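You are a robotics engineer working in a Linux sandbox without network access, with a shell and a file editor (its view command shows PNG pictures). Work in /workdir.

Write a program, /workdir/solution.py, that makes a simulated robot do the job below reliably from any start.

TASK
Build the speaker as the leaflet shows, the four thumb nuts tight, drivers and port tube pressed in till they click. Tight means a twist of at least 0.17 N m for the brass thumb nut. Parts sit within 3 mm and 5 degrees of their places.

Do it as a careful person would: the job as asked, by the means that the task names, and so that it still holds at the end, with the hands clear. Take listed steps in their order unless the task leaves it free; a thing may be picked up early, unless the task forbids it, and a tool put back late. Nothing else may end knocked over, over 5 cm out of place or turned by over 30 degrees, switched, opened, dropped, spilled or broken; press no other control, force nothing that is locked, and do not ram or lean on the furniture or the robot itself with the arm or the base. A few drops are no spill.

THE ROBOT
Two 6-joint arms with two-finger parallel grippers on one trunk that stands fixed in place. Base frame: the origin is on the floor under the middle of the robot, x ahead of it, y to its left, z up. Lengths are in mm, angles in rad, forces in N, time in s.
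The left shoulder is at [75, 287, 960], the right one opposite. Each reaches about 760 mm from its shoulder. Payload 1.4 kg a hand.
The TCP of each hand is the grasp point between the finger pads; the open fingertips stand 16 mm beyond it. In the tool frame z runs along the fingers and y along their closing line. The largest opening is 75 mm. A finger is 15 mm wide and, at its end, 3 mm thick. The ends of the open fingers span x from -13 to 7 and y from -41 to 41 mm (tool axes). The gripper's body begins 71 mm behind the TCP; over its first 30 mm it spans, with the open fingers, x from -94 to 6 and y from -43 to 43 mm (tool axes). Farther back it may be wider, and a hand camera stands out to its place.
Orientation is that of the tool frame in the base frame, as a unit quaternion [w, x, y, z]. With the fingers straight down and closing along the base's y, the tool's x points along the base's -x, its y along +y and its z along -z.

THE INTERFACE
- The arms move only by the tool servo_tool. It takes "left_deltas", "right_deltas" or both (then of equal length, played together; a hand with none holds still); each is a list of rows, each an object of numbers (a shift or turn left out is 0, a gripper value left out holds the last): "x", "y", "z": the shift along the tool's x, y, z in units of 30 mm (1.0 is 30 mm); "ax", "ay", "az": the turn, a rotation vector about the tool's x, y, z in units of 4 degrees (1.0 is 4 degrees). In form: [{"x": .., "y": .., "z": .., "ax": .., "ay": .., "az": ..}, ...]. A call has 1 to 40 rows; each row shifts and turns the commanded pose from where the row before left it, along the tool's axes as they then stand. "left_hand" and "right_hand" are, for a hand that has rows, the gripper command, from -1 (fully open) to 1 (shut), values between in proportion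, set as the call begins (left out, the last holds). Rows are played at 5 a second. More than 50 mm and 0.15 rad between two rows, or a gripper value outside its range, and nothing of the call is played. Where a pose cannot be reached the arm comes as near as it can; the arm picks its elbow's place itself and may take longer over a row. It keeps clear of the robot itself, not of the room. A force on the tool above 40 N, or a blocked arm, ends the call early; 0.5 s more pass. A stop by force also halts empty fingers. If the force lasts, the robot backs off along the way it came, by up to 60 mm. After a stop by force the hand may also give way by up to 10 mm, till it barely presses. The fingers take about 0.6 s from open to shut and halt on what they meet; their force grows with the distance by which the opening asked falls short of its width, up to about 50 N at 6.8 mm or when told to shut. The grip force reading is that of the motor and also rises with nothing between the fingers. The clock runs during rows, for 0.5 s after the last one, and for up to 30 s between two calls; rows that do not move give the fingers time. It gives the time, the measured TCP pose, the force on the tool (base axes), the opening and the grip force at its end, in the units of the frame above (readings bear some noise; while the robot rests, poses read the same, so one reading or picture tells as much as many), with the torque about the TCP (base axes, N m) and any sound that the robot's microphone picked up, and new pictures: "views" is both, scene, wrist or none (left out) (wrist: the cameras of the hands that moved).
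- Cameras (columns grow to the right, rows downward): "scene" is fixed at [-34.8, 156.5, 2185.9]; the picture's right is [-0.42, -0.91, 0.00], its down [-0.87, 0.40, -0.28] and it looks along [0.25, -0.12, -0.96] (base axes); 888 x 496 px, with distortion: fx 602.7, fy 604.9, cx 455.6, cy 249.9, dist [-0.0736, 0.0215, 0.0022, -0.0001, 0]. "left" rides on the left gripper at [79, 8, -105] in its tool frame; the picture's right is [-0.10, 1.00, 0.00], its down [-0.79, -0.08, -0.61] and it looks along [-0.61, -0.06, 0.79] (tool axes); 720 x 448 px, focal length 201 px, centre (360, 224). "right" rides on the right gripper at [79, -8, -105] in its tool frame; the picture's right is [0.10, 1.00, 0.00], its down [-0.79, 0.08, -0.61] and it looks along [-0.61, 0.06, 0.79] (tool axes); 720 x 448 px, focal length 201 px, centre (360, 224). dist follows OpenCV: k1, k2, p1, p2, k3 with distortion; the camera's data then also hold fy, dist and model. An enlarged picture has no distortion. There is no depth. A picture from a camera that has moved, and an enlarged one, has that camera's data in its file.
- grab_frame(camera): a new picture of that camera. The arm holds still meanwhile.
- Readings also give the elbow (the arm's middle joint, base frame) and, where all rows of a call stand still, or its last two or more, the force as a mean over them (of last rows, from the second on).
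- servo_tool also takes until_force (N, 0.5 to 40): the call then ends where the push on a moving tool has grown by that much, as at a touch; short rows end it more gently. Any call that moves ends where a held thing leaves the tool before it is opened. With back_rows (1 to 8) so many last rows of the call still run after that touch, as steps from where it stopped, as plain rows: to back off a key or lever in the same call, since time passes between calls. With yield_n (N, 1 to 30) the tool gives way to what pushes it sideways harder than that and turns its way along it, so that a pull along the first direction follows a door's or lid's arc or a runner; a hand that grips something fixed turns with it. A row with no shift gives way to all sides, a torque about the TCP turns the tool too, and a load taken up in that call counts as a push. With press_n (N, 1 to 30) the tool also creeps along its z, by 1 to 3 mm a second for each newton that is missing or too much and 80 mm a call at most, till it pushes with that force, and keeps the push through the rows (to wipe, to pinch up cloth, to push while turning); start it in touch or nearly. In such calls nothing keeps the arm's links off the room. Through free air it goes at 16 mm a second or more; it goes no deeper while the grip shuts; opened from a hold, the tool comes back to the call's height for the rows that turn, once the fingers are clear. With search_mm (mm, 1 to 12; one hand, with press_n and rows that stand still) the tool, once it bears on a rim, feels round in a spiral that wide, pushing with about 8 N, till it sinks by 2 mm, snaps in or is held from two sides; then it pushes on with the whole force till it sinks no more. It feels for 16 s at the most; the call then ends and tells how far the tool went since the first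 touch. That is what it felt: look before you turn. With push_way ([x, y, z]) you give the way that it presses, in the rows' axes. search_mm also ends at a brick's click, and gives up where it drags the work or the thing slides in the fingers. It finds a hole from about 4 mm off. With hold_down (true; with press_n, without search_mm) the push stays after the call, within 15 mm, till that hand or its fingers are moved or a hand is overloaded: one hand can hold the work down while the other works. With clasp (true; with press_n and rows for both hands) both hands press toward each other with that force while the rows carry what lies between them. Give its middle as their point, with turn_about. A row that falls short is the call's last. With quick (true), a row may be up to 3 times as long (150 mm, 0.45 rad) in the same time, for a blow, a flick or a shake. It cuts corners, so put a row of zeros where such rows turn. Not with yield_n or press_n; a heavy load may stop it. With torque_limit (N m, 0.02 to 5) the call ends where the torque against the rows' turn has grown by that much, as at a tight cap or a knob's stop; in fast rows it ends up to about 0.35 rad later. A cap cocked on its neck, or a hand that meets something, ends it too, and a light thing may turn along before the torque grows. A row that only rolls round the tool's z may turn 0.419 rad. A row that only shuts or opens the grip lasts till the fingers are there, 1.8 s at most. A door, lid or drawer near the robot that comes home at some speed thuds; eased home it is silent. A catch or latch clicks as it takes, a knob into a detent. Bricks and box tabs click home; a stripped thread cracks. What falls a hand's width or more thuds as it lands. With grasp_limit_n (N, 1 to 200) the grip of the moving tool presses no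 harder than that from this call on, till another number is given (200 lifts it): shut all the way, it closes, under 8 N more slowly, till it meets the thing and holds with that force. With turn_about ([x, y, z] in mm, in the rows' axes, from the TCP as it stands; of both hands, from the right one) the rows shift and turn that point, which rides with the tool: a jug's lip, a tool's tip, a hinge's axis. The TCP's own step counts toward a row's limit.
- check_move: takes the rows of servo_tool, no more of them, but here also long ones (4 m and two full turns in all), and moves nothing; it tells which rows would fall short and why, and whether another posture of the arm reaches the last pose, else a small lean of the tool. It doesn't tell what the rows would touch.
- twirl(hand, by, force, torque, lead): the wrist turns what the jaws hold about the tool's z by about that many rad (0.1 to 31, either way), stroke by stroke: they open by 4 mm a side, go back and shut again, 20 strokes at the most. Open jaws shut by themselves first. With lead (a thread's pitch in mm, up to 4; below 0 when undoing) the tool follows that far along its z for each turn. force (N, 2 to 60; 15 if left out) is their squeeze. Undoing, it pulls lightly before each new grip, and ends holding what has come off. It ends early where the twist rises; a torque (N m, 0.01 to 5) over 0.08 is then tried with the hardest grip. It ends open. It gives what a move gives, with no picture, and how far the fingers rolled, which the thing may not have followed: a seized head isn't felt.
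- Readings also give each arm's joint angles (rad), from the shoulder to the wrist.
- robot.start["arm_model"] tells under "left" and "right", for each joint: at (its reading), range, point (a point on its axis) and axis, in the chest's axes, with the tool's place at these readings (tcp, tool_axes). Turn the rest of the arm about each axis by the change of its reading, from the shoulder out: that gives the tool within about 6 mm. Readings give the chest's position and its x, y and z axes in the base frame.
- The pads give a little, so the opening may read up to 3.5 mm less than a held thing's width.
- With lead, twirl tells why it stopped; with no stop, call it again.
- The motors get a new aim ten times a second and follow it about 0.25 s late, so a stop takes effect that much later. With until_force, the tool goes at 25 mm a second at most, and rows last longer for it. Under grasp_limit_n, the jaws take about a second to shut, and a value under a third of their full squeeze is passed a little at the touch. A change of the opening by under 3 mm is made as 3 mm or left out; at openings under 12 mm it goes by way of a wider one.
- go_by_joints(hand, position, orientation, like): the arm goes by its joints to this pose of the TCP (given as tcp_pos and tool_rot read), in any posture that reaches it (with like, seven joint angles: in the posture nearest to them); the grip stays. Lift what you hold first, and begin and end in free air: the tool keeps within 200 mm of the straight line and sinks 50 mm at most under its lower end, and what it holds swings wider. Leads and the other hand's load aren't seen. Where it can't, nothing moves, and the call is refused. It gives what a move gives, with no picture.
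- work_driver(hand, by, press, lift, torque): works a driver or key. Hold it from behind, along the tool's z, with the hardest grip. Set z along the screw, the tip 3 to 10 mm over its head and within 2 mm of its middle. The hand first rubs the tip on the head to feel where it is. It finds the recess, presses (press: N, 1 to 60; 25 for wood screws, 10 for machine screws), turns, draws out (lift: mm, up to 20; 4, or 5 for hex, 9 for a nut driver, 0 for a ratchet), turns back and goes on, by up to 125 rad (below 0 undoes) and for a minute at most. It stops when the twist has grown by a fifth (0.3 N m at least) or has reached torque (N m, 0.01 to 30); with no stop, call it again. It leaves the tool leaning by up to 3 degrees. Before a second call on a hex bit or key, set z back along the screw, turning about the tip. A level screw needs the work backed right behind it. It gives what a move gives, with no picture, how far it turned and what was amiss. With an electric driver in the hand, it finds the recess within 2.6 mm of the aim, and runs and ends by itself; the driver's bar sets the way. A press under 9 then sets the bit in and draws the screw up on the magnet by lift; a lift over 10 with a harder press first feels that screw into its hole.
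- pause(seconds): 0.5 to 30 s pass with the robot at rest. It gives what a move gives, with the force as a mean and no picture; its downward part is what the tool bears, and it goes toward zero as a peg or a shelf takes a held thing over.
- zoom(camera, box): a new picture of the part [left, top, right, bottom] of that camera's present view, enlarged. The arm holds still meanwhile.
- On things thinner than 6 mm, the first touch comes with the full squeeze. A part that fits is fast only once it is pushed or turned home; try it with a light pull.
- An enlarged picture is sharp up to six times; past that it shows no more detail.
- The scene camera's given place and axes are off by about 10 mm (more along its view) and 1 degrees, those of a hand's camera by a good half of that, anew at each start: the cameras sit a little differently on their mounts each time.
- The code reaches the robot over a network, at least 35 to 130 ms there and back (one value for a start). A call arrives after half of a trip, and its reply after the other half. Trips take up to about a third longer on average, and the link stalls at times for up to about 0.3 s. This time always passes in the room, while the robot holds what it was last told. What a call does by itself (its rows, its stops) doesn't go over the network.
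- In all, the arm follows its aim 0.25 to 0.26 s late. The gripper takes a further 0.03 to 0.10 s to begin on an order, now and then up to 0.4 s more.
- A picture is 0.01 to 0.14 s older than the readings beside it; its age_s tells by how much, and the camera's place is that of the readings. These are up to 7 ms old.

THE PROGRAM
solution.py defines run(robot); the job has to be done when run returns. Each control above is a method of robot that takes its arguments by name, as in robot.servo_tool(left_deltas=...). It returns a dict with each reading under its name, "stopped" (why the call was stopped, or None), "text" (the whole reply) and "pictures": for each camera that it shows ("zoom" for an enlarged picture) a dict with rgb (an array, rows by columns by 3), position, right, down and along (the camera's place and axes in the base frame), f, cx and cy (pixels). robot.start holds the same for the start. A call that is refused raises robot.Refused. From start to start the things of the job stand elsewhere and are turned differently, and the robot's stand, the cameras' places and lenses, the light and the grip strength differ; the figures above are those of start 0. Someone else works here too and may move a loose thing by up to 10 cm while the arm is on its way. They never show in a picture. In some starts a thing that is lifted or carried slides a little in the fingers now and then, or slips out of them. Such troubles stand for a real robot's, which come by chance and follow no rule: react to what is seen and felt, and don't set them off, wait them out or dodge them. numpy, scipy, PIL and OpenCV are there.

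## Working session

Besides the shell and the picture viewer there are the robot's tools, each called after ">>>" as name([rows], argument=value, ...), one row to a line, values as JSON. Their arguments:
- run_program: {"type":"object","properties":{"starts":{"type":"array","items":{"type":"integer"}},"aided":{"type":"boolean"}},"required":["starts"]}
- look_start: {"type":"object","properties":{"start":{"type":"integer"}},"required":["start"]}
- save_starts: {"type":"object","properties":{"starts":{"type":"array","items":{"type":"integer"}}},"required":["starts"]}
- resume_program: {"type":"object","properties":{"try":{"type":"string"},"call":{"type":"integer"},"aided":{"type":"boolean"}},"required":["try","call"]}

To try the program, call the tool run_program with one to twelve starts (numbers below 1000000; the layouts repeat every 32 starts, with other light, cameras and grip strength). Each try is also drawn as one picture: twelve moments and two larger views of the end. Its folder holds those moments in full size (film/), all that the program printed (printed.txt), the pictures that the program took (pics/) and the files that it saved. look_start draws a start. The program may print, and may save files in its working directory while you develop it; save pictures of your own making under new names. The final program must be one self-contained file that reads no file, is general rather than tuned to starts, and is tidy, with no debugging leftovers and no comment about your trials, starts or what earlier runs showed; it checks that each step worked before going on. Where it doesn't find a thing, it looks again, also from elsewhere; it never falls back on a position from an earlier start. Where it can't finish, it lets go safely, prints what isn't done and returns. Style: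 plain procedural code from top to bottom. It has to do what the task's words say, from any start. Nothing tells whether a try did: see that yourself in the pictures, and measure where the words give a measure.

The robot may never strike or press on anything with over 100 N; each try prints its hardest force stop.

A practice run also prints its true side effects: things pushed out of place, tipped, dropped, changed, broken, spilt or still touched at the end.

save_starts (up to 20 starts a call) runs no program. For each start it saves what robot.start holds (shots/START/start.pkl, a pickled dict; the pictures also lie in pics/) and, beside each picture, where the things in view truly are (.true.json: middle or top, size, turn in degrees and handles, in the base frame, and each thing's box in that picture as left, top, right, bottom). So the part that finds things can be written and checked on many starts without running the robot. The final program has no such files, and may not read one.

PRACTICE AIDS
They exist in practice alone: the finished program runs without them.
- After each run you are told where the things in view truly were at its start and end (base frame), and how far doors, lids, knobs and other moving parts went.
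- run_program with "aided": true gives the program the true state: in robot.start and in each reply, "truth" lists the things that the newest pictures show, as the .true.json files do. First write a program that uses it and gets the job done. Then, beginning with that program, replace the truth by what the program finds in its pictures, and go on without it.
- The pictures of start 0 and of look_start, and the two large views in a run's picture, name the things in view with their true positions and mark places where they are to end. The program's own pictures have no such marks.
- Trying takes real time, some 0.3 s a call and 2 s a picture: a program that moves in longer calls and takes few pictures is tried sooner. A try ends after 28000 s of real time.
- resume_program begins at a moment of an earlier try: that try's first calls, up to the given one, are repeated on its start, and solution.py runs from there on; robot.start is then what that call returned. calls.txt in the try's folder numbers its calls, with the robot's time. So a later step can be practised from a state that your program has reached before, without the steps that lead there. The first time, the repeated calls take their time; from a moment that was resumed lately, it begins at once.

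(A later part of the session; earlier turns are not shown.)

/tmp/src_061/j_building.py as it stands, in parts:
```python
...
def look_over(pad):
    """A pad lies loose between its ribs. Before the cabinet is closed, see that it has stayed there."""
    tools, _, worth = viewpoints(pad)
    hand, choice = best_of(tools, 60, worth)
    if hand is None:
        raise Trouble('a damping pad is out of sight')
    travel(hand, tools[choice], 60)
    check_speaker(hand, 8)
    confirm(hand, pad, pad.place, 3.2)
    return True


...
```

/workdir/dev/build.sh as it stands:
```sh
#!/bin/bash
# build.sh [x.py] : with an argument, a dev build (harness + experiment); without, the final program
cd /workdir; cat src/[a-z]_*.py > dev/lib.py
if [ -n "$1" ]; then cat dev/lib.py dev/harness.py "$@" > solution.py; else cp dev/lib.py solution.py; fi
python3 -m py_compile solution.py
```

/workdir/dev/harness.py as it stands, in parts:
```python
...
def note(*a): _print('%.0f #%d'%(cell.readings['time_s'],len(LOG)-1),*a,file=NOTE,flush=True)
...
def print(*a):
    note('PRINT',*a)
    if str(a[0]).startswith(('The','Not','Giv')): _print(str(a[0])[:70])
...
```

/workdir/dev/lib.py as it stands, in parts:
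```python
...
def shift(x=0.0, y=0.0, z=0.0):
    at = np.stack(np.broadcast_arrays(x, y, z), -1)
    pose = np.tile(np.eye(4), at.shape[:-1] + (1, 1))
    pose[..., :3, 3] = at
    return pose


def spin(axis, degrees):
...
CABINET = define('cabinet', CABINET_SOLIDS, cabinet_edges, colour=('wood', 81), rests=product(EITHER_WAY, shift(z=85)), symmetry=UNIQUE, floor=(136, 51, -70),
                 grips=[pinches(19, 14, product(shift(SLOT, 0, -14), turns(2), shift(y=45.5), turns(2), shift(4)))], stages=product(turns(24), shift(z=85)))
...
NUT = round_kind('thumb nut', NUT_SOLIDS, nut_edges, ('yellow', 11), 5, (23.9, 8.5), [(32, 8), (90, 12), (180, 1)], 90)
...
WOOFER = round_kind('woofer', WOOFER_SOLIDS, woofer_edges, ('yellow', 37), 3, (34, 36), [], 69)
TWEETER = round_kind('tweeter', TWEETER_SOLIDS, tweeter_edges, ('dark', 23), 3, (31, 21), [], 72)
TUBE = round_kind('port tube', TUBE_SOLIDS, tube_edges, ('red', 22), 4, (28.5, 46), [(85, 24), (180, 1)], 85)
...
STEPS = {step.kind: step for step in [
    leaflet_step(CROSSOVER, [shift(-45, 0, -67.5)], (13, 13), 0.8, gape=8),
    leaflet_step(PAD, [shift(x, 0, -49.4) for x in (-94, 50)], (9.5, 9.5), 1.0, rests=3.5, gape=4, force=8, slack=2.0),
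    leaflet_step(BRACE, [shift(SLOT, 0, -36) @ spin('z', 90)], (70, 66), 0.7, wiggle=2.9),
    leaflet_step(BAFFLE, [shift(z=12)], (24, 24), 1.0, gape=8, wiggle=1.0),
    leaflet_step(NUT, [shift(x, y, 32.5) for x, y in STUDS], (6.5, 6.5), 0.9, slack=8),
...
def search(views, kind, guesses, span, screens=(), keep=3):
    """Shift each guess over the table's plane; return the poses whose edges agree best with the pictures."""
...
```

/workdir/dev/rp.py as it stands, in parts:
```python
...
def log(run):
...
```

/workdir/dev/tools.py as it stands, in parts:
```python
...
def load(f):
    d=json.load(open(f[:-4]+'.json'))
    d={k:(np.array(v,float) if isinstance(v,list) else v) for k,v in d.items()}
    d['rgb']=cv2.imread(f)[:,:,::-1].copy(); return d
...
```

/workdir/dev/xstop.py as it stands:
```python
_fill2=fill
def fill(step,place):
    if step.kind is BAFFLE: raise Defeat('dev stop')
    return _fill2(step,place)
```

```bash
cd /workdir && git -C . status >/dev/null 2>&1; cat > dev/t2.py <<'E'
import re,sys,glob
for d in sys.argv[1:]:
    print(d)
    L=open(f'/workdir/runs/{d}/note.txt').read().split('\n'); on=False; prev=''
    for k,l in enumerate(L):
        if 'TAKE damping' in l: print('  ',re.sub(' +',' ',l)[:150])
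        if 'let go' in l:
            offs=[x for x in L[max(k-4,0):k] if ' off ' in x]
            nxt=[x for x in L[k:k+6] if 'refit damping' in x]
            if nxt and offs: print('     ',re.sub(' +',' ',offs[-1])[:110])
            on=True
        if 'refit damping' in l and ('refit cabinet' in prev or 'refit damping' in prev) and on: print('     ',re.sub(' +',' ',l)[:110])
        if 'PECK' in l or 'taken' in l: on=False
        if 'PRINT' in l: print('  ',l[:100])
        if 'fill baffle' in l: break
        prev=l
E
python3 dev/t2.py 061_start443 061_start417 061_start412 061_start429
```

```text
061_start443
   194 #74 TAKE damping pad (336.2 182.6 768.4 y179.4 t1.2) left span 54 (334.3 182.3 796.3 y179.3 t7.8) merit 0.39 final (317.6 27.3 779.1 y-89.8 t0.0)
      224 #88 off [-0.6 -0.3 2.8|-0.0 -0.1 -0.3] F [0. 0. 1.] w 53.7
      229 #93 refit damping pad 0.68 n91 [-1.7 0.7 -0.0|0.0 -0.0 0.1]
      229 #93 refit damping pad 0.74 n99 [-1.6 1.6 0.6|3.3 -1.2 0.9]
   236 #95 TAKE damping pad (319.6 318.2 768.7 y14.4 t1.9) left span 30 (315.3 333.7 795.9 y104.3 t12.2) merit 0.81 final (316.4 -118.3 779.1 y-89.9 t0.0
      266 #108 off [-0.1 0.8 5.0|0.3 -0.1 0.1] F [ 0. -1. -0.] w 29.7
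      270 #113 refit damping pad 0.61 n79 [-0.0 -0.6 -0.1|0.0 -0.0 -0.2]
      270 #113 refit damping pad 0.67 n88 [0.9 -0.6 -0.9|-0.1 1.9 -0.2]
      323 #140 refit damping pad 0.79 n142 [-2.4 0.3 0.2|-0.2 -0.0 0.1]
      323 #140 refit damping pad 0.62 n110 [-4.0 -1.1 3.2|0.8 -1.1 1.0]
      338 #145 refit damping pad 0.77 n137 [0.2 -0.6 0.1|0.3 -0.0 0.1]
      338 #145 refit damping pad 0.67 n121 [-0.1 0.1 0.6|2.6 -3.1 1.1]
061_start417
   246 #87 TAKE damping pad (311.7 266.1 769.3 y81.3 t2.3) left span 54 (311.2 266.7 797.2 y81.2 t5.1) merit 0.39 final (314.9 64.2 779.1 y-90.1 t0.0)
      309 #121 off [-1.3 -0.3 2.1|-0.3 0.2 -0.0] F [-2. 1. 0.] w 53.4
      313 #126 refit damping pad 0.72 n102 [-1.9 0.2 0.1|0.0 -0.0 0.5]
      313 #126 refit damping pad 0.75 n104 [-2.0 0.7 0.0|3.2 -0.2 0.6]
   321 #128 TAKE damping pad (304.4 360.5 768.6 y104.4 t2.9) left span 30 (289.9 355.4 795.6 y-166.0 t7.1) merit 0.92 final (313.8 -80.7 779.1 y-90.2 t0.
      352 #143 off [-0.9 -0.9 3.6|0.1 0.0 0.0] F [-1. -1. 0.] w 29.7
      356 #148 refit damping pad 0.71 n98 [-2.6 1.0 -0.1|-0.0 0.1 0.0]
      356 #148 refit damping pad 0.71 n99 [-2.2 1.0 -0.7|0.1 0.1 0.1]
   356 #148 PRINT the damping pad is off its place; trying again
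   366 #153 TAKE damping pad (312.4 -79.5 776.0 y-90.1 t0.4) right span 30 (297.1 -79.5 803.0 y179.9 t6.6) merit 0.99 final (315.9 -80.3 779.1 y-90.1 t0.
      398 #169 off [0.3 -0.6 3.7|-0.1 -0.0 0.1] F [0. 0. 0.] w 29.7
      402 #174 refit damping pad 0.66 n97 [-1.4 -0.4 -0.1|-0.0 0.0 0.1]
      402 #174 refit damping pad 0.65 n95 [-1.1 -0.4 -0.6|0.0 1.7 0.2]
      467 #207 refit damping pad 0.73 n131 [-2.2 0.1 0.2|-0.2 -0.0 0.4]
      467 #207 refit damping pad 0.77 n136 [-1.9 0.2 -0.5|-1.5 1.0 0.7]
      472 #211 refit damping pad 0.65 n115 [-1.4 -0.4 -0.1|0.0 -0.0 0.3]
      472 #211 refit damping pad 0.69 n100 [-0.6 -0.0 -2.5|-0.1 -1.8 0.1]
061_start412
   230 #88 TAKE damping pad (300.3 309.8 767.4 y4.0 t1.4) left span 30 (299.7 313.5 793.7 y93.7 t19.8) merit 0.55 final (322.5 171.9 779.1 y-89.7 t0.0)
      263 #103 off [0.3 0.2 4.1|-0.1 0.0 -0.1] F [ 0. -0. 1.] w 29.8
      268 #108 refit damping pad 0.59 n77 [1.4 -0.6 -0.1|0.0 -0.0 -0.1]
      268 #108 refit damping pad 0.65 n86 [2.4 -0.6 -0.7|0.2 2.9 -0.3]
   274 #110 TAKE damping pad (316.9 379.4 767.7 y72.0 t2.8) left span 30 (314.8 378.7 794.6 y161.7 t8.0) merit 0.95 final (323.1 27.9 779.1 y-89.7 t0.0)
      302 #124 off [-0.9 0.2 1.8|0.2 0.1 0.1] F [-1. -1. 1.] w 29.6
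      306 #129 refit damping pad 0.62 n97 [0.0 0.8 -0.0|0.0 -0.0 0.2]
      306 #129 refit damping pad 0.68 n104 [-1.1 1.0 1.8|0.7 0.3 -0.1]
      378 #166 refit damping pad 0.73 n131 [1.8 -0.7 0.0|-0.0 0.0 -0.0]
      378 #166 refit damping pad 0.74 n132 [-2.4 -3.0 6.7|3.1 1.9 0.6]
      383 #170 refit damping pad 0.73 n130 [0.1 0.9 0.1|-0.3 -0.1 -0.1]
      383 #170 refit damping pad 0.74 n133 [-0.0 0.7 0.7|-0.3 -3.3 -0.9]
061_start429
   238 #89 TAKE damping pad (338.0 342.1 767.6 y9.6 t1.7) left span 30 (334.4 358.7 794.2 y99.2 t14.2) merit 0.34 final (450.8 157.9 779.1 y-134.3 t0.0)
   260 #98 PRINT the damping pad has slid in the hand; trying again
   285 #111 TAKE damping pad (339.8 345.8 767.1 y-171.3 t0.8) left span 54 (341.5 345.7 795.0 y-171.2 t7.4) merit 0.35 final (450.7 157.5 779.1 y-134.4 t
      325 #130 off [0.0 -0.7 2.9|-0.1 0.0 0.0] F [ 1. -1. 0.] w 53.6
      330 #135 refit damping pad 0.74 n126 [-0.2 1.9 0.1|-0.0 -0.1 -0.1]
      330 #135 refit damping pad 0.71 n126 [-0.2 1.8 0.3|-1.2 0.3 0.1]
   341 #138 TAKE damping pad (312.5 475.8 768.6 y87.3 t5.1) left span 30 (298.3 474.4 796.2 y177.0 t5.9) merit 0.92 final (351.6 55.4 779.1 y-134.4 t0.0)
      381 #157 off [1.2 -2.0 2.1|-0.1 0.1 -0.1] F [-1. 0. 0.] w 29.8
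      385 #162 refit damping pad 0.65 n91 [-2.3 1.6 -0.1|0.0 0.0 0.1]
      385 #162 refit damping pad 0.69 n96 [-2.1 1.4 -0.4|0.6 0.3 0.0]
   385 #162 PRINT the damping pad is off its place; trying again
   395 #167 TAKE damping pad (347.2 55.8 776.1 y-134.3 t0.3) left span 30 (336.3 66.7 803.0 y135.7 t6.9) merit 0.99 final (349.7 55.2 779.1 y-134.4 t0.0)
      423 #181 off [0.6 0.7 3.9|-0.0 0.0 -0.2] F [-0. -1. 0.] w 29.6
      428 #186 refit damping pad 0.66 n99 [0.6 1.2 -0.1|0.1 0.0 0.2]
      428 #186 refit damping pad 0.68 n104 [0.7 1.4 0.0|1.1 0.0 0.2]
      547 #244 refit damping pad 0.72 n129 [-0.2 2.2 0.1|-0.2 0.2 -0.6]
      547 #244 refit damping pad 0.69 n122 [-0.7 2.0 1.0|-1.3 -3.4 -0.0]
      552 #248 refit damping pad 0.76 n136 [0.6 1.2 0.1|-0.1 0.1 0.1]
      552 #248 refit damping pad 0.75 n135 [0.6 1.1 0.1|-0.1 0.4 0.1]
```

```bash
cd /workdir/dev && cat > t2.py <<'E'
from rp import *
import re,sys,glob
rows=[]
for d in sys.argv[1:]:
    L=pickle.load(open(f'/workdir/runs/{d}/log.pkl','rb')); truth=L[-1]['r'].get('truth')
    notes=open(f'/workdir/runs/{d}/note.txt').read()
    if not truth or 'The speaker is built' not in notes: continue
    cab=[t for t in truth if t['name']=='speaker cabinet'][0]
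    o=shift(*cab['centre'])@spin('z',cab['yaw'])@shift(*-CABINET.middle)
    A,B=[],[]
    for kind in (NUT,WOOFER,TWEETER,TUBE):
        for p in STEPS[kind].places:
            P=[np.array(t['centre'][:2]) for t in truth if t['name'].endswith(kind.name)]
            A.append(p[:2,3]); B.append(min(P,key=lambda q:np.linalg.norm(q-(o@p)[:2,3])))
    A,B=np.array(A)[:4],np.array(B)[:4]
    a,b=(A-A.mean(0))@[1,1j],(B-B.mean(0))@[1,1j]; r=(b*a.conj()).sum(); r/=abs(r); c=B.mean(0)@[1,1j]-r*(A.mean(0)@[1,1j])
    T=sorted((((np.array(t['centre'][:2])@[1,1j])-c)/r for t in truth if t['name']=='damping pad'),key=lambda z:z.real)
    if len(T)<2: continue
    T=[T[0]+94,T[1]-50]
    lines=notes.split('\n'); k=[i for i,l in enumerate(lines) if 'fill baffle' in l][0]
    M=[l for l in lines[:k] if 'refit damping' in l]
    def val(l): v=[float(x) for x in re.search(r'\[(.*?)\|',l)[1].split()]; return (v[0]+1j*v[1])/r
    over=[val(M[-4]),val(M[-2])]
    conf=[]
    for i,l in enumerate(lines[:k]):
        if 'let go' in l:
            n=[x for x in lines[i:i+7] if 'refit damping' in x]
            if n and not any('off its place' in x for x in lines[i:i+9]): conf.append(val(n[0]))
    for t,m,f in zip(T,over,conf[-2:]):
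        rows.append([t.real,t.imag,m.real,m.imag,f.real,f.imag])
        if abs(t)>2 or abs(m)>2: print(d,'true %.1f %.1f (%.1f) over %.1f %.1f (%.1f) conf %.1f %.1f (%.1f)'%(t.real,t.imag,abs(t),m.real,m.imag,abs(m),f.real,f.imag,abs(f)))
R=np.array(rows); print(len(R),'true mean/sd',R[:,:2].mean(0),R[:,:2].std(0))
print('true-over',(R[:,:2]-R[:,2:4]).mean(0),(R[:,:2]-R[:,2:4]).std(0)); print('true-conf',(R[:,:2]-R[:,4:]).mean(0),(R[:,:2]-R[:,4:]).std(0)); print('over-conf',(R[:,2:4]-R[:,4:]).std(0))
for k in (0,1): print(k,R[k::2].mean(0))
E
python3 t2.py $(cd ../runs; ls -d 053_* 055_* 056_* 061_*)
```

```text
053_start246 true -1.5 1.3 (2.0) over -1.0 0.8 (1.3) conf 0.6 0.6 (0.8)
053_start256 true -1.5 -1.5 (2.1) over -1.0 -1.1 (1.5) conf -0.8 -0.5 (0.9)
053_start259 true 0.0 -2.3 (2.3) over -0.1 -1.6 (1.6) conf -0.5 -0.6 (0.8)
053_start264 true 0.9 -2.1 (2.3) over 0.8 -1.2 (1.4) conf 0.2 -0.2 (0.3)
055_start303 true 1.3 2.0 (2.4) over 0.5 1.9 (2.0) conf -0.9 0.1 (0.9)
056_start309 true 1.2 1.8 (2.2) over 0.9 1.1 (1.4) conf -0.6 0.9 (1.1)
056_start309 true -0.6 2.1 (2.1) over -0.7 1.0 (1.3) conf 0.9 1.1 (1.4)
061_start412 true 1.5 2.2 (2.7) over 0.7 1.8 (1.9) conf -0.8 -0.0 (0.8)
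061_start417 true 0.5 -2.6 (2.7) over -0.1 -2.2 (2.2) conf 0.4 -1.4 (1.5)
061_start429 true -1.1 -2.4 (2.7) over -1.4 -1.7 (2.2) conf -1.3 -0.4 (1.3)
061_start443 true -0.0 -2.2 (2.2) over -0.3 -2.4 (2.4) conf 0.6 -0.0 (0.6)
92 true mean/sd [-0.1  -0.07] [0.84 1.1 ]
true-over [-0.    0.02] [0.41 0.46]
true-conf [0.02 0.07] [1.24 1.15]
over-conf [1.2  1.03]
0 [ 0.01 -0.11 -0.12 -0.08 -0.11 -0.2 ]
1 [-0.2  -0.03 -0.07 -0.09 -0.12 -0.08]
```

```bash
cd /workdir && sed -i 's/confirm(hand, pad, pad.place, 3.2)/confirm(hand, pad, pad.place, 2.5)/' src/j_building.py && grep -n "pad.place, " src/j_building.py && cat > dev/xpad.py <<'E'
_confirm=confirm; FORCED=set()
def confirm(hand,thing,place,slack):
    key=round(place[0,3])
    if slack==2.5 and key not in FORCED: FORCED.add(key); slack=0.01
    return _confirm(hand,thing,place,slack)
E
grep CHECKPOINT runs/061_start429/note.txt | grep -E "brace" ; grep CHECKPOINT runs/061_start417/note.txt | grep -E "brace"; dev/res.sh 061_start417 $(grep CHECKPOINT runs/061_start417/note.txt | grep brace | head -1 | sed 's/.*#\([0-9]*\) .*/\1/') dev/xov.py dev/xstop.py dev/xpad.py
```

```text
177:    confirm(hand, pad, pad.place, 2.5)
428 #186 CHECKPOINT fill window brace real 592 cpu 57
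402 #174 CHECKPOINT fill window brace real 590 cpu 50
runs/061_start417
```

>>> resume_program(try="runs/061_start417", call=174, aided=true)

```text
start 417: the program ran to its end; ended at 732 s after 167 calls; force stops 0; side effects: none; picture: runs/062_start417/film.png
truly, at the start (base frame, mm): speaker cabinet middle [419.0, -57.0, 794.0], turned -95.0 degrees; crossover middle [419.0, 214.0, 768.0], turned 160.0 degrees; window brace middle [393.0, 363.0, 782.0], turned -85.0 degrees; damping pad middle [313.0, 355.0, 768.0], turned -77.0 degrees; damping pad middle [319.0, 261.0, 768.0], turned 80.0 degrees; speaker baffle middle [518.0, 289.0, 768.0], turned -85.0 degrees; woofer middle [506.0, -288.0, 768.0], turned 44.0 degrees; woofer middle [356.0, -393.0, 768.0], turned 99.0 degrees; tweeter middle [553.0, -184.0, 753.0], turned 91.0 degrees; port tube middle [561.0, -492.0, 765.0], turned 138.0 degrees; brass thumb nut middle [322.0, -258.0, 755.0], turned 3.0 degrees; brass thumb nut middle [407.0, -298.0, 755.0], turned -144.0 degrees; brass thumb nut middle [424.0, -510.0, 755.0], turned -87.0 degrees; brass thumb nut middle [578.0, -409.0, 755.0], turned 133.0 degrees; cabinet parts board middle [431.0, 281.0, 753.0], turned -85.0 degrees; driver parts board middle [450.0, -388.0, 746.0], turned -93.0 degrees
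truly, at the end (base frame, mm): speaker cabinet middle [317.0, -28.0, 794.0], turned -91.0 degrees; crossover middle [317.0, 8.0, 769.0], turned -91.0 degrees; window brace middle [318.0, -35.0, 789.0], turned 178.0 degrees; damping pad middle [317.0, -85.0, 775.0], turned -91.0 degrees; damping pad middle [320.0, 59.0, 775.0], turned 89.0 degrees; speaker baffle middle [518.0, 289.0, 768.0], turned -85.0 degrees; woofer middle [506.0, -288.0, 768.0], turned 44.0 degrees; woofer middle [356.0, -393.0, 768.0], turned 99.0 degrees; tweeter middle [553.0, -184.0, 753.0], turned 91.0 degrees; port tube middle [560.0, -494.0, 765.0], turned -169.0 degrees; brass thumb nut middle [322.0, -258.0, 755.0], turned 3.0 degrees; brass thumb nut middle [407.0, -298.0, 755.0], turned -144.0 degrees; brass thumb nut middle [424.0, -510.0, 755.0], turned -87.0 degrees; brass thumb nut middle [578.0, -409.0, 755.0], turned 133.0 degrees; cabinet parts board middle [431.0, 281.0, 753.0], turned -85.0 degrees; driver parts board middle [450.0, -388.0, 746.0], turned -93.0 degrees
Giving up: dev stop
Not done: baffle, thumb nut, thumb nut, thumb nut, thumb nut, woofer, 
JUDGE ['baffle [-328.5  195.4  -62.5] y6 t0', 'thumb nut [ 97.9 -31.  -89. ] y0 t0', 'thumb nut [345.9  49.  -89. ] y0 t0', 'thumb nut [ 97.9  49.  -89. ] y0 t0', 'thumb nut [345.9 -31.  -89. ] y0 t0', 'woofer [330.7 193.5 -57. ] y0 t0', 'woofer [216.7 193.5 -57. ] y0 t0', 'tweeter [168.9 238.8 -79. ] y0 t0', 'port tube [361.3 251.2 -53.5] y0 t84']
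t 732 real 498 from 11:46
```

```bash
cd /workdir && grep -E "CHECKPOINT|TAKE|taken|PRINT|let go|refit damping" runs/062_start417/note.txt | sed 's/  */ /g' | cut -c1-160 | awk '/refit damping/{ if (prevlet>0 || 1) {buf[n++]=$0; next} } {if(n>0){ if(n>=2) print "   " buf[n-2]; n=0 } print}'
```

```text
410 #176 CHECKPOINT fill window brace real 236 cpu 2
412 #178 TAKE window brace (383.8 369.2 782.4 y96.4 t0.8) left span 9 (383.9 370.8 817.3 y-83.7 t7.6) merit 0.97 final (315.8 -27.9 789.0 y0.0 t0.0)
427 #185 taken F [ 3.5 2.2 -2.2] T [-0.01 -0.04 -0.04] w 8.4 g 59.6 
452 #196 let go F [-0.9 0.2 3.3] T [ 0.05 -0.09 0.01] w 8.4 g 60.1 
   462 #205 refit damping pad 0.74 n132 [-2.1 0.1 0.2|-0.2 -0.1 0.4]
462 #205 PRINT the damping pad is off its place; trying again
464 #208 CHECKPOINT fill damping pad real 284 cpu 4
471 #210 TAKE damping pad (313.0 65.4 775.5 y-89.6 t0.3) left span 30 (297.6 65.4 802.5 y-179.5 t6.8) merit 0.07 stop (440.0 105.2 760.0 y-60.0 t0.0)
491 #216 taken F [-0.1 -0.4 -0.5] T [ 0.01 -0.05 -0.04] w 29.7 g 7.0 
499 #220 let go F [-2.3 1.2 1.1] T [0.06 0.01 0.01] w 29.7 g 7.3 
503 #224 CHECKPOINT fill damping pad real 318 cpu 11
510 #226 TAKE damping pad (438.6 105.1 759.8 y-60.1 t0.5) left span 54 (437.9 106.1 787.7 y119.8 t6.6) merit 0.39 final (316.1 65.1 779.1 y-89.9 t0.0)
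524 #232 taken F [-0.2 0. -1.6] T [-0.05 -0.02 0.01] w 53.7 g 5.9 
550 #248 let go F [ 0.1 1. -0.2] T [ 0. 0.04 -0.01] w 53.7 g 5.9 
   555 #253 refit damping pad 0.75 n105 [-2.5 0.1 -0.0|0.1 -0.0 0.1]
555 #253 PRINT the damping pad is off its place; trying again
557 #256 CHECKPOINT fill damping pad real 367 cpu 12
564 #258 TAKE damping pad (312.2 63.7 775.7 y-90.1 t0.3) right span 30 (309.4 63.6 802.4 y179.9 t13.9) merit 0.09 stop (350.0 -479.8 774.1 y-45.0 t18.0)
587 #265 taken F [ 0.1 -0.5 -1. ] T [ 0.03 -0.01 -0.01] w 29.7 g 6.9 
598 #269 let go F [-2.5 1.8 1.8] T [ 0.04 -0.09 0.01] w 29.7 g 6.8 
602 #273 CHECKPOINT fill damping pad real 397 cpu 17
608 #275 TAKE damping pad (348.3 -483.8 772.0 y-44.2 t1.8) right span 30 (345.1 -486.1 798.3 y-133.7 t20.0) merit 0.55 final (315.1 63.7 779.1 y-90.1 t0.0)
624 #281 taken F [ 0. -0.5 -1.2] T [ 0.03 -0.04 0. ] w 29.7 g 12.5 
649 #294 let go F [ 0.2 -0.4 1. ] T [ 0. -0.02 -0.02] w 29.7 g 11.5 
   674 #308 refit damping pad 0.64 n113 [-1.4 -0.5 -0.1|0.1 -0.0 0.3]
674 #308 PRINT the damping pad is off its place; trying again
677 #311 CHECKPOINT fill damping pad real 451 cpu 20
684 #313 TAKE damping pad (313.6 -79.7 775.1 y-89.8 t0.4) right span 30 (298.4 -79.8 802.2 y-179.8 t6.6) merit 0.99 final (315.4 -79.2 779.1 y-90.1 t0.0)
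702 #320 taken F [-0.5 -0.6 -1. ] T [-0.02 0.01 0.02] w 29.7 g 10.8 
714 #328 let go F [0.3 0.7 1.1] T [-0.01 0.03 -0.01] w 29.7 g 11.0 
   723 #337 refit damping pad 0.81 n147 [1.1 1.1 0.2|-0.3 0.1 0.0]
723 #337 PRINT Giving up: dev stop
732 #340 PRINT Not done: baffle, thumb nut, thumb nut, thumb nut, thumb nut, woofer, woofer, tweeter, port tube
```

```bash
cd /workdir && dev/build.sh && python3 dev/lint.py; wc -l solution.py; tail -60 solution.py
```

```text
stored only []
max len 166 over 140: 23 lines 2010
2010 solution.py
    if thing is None:
        fill(step, place)
        return False
    return {PAD: look_over, NUT: tighten}.get(step.kind, press_home)(thing)


def persist(attempt, *arguments):
    """Repeat an attempt until it works; after trouble, get clear and look round first."""
    upset = False
    for _ in range(ATTEMPTS):
        try:
            if upset:
                get_clear()
                look_again()
                upset = False
            level_speaker()
            if attempt(*arguments):
                return
        except SETBACKS as trouble:
            print(f'{trouble}; trying again')
            upset = True
    raise Defeat(f'it did not work in {ATTEMPTS} attempts')


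def build():
    persist(bring_cabinet)
    for step in STEPS.values():
        for place in step.places:
            persist(fill, step, place)
            if step.kind in PRESS_OPENINGS:
                persist(finish, step, place)
        if step.kind is BRACE:
            for place in STEPS[PAD].places:
                persist(finish, STEPS[PAD], place)
        if step.kind is NUT:
            for place in sorted(step.places, key=lambda place: (cell.cabinet.pose @ place)[1, 3]):
                persist(finish, step, place)


def not_done():
    """The leaflet's steps that are still open."""
    return [step.kind.name for step in STEPS.values() for place in step.places
            if not (thing := part_at(step, place)) or step.kind.symmetry is ROUND and not thing.done]


def run(robot):
    start_up(robot)
    try:
        survey()
        build()
    except (Defeat, *SETBACKS) as reason:
        print(f'Giving up: {reason}')
    for _ in range(3):
        try:
            get_clear()
            park(cell.active)
            break
        except SETBACKS as trouble:
            print(trouble)
    print('Not done: ' + ', '.join(not_done()) if not_done() else 'The speaker is built.')
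```

```bash
cd /workdir && cp solution.py /tmp/solution_063.py && cp -r src /tmp/src_063 && grep -n "truth\|open(\|pickle\|import " solution.py | head -20
```

```text
2:from functools import lru_cache
3:from types import SimpleNamespace
5:import cv2
6:import numpy as np
7:from scipy import ndimage
8:from scipy.optimize import least_squares
9:from scipy.spatial import ConvexHull
10:from scipy.spatial.transform import Rotation
```

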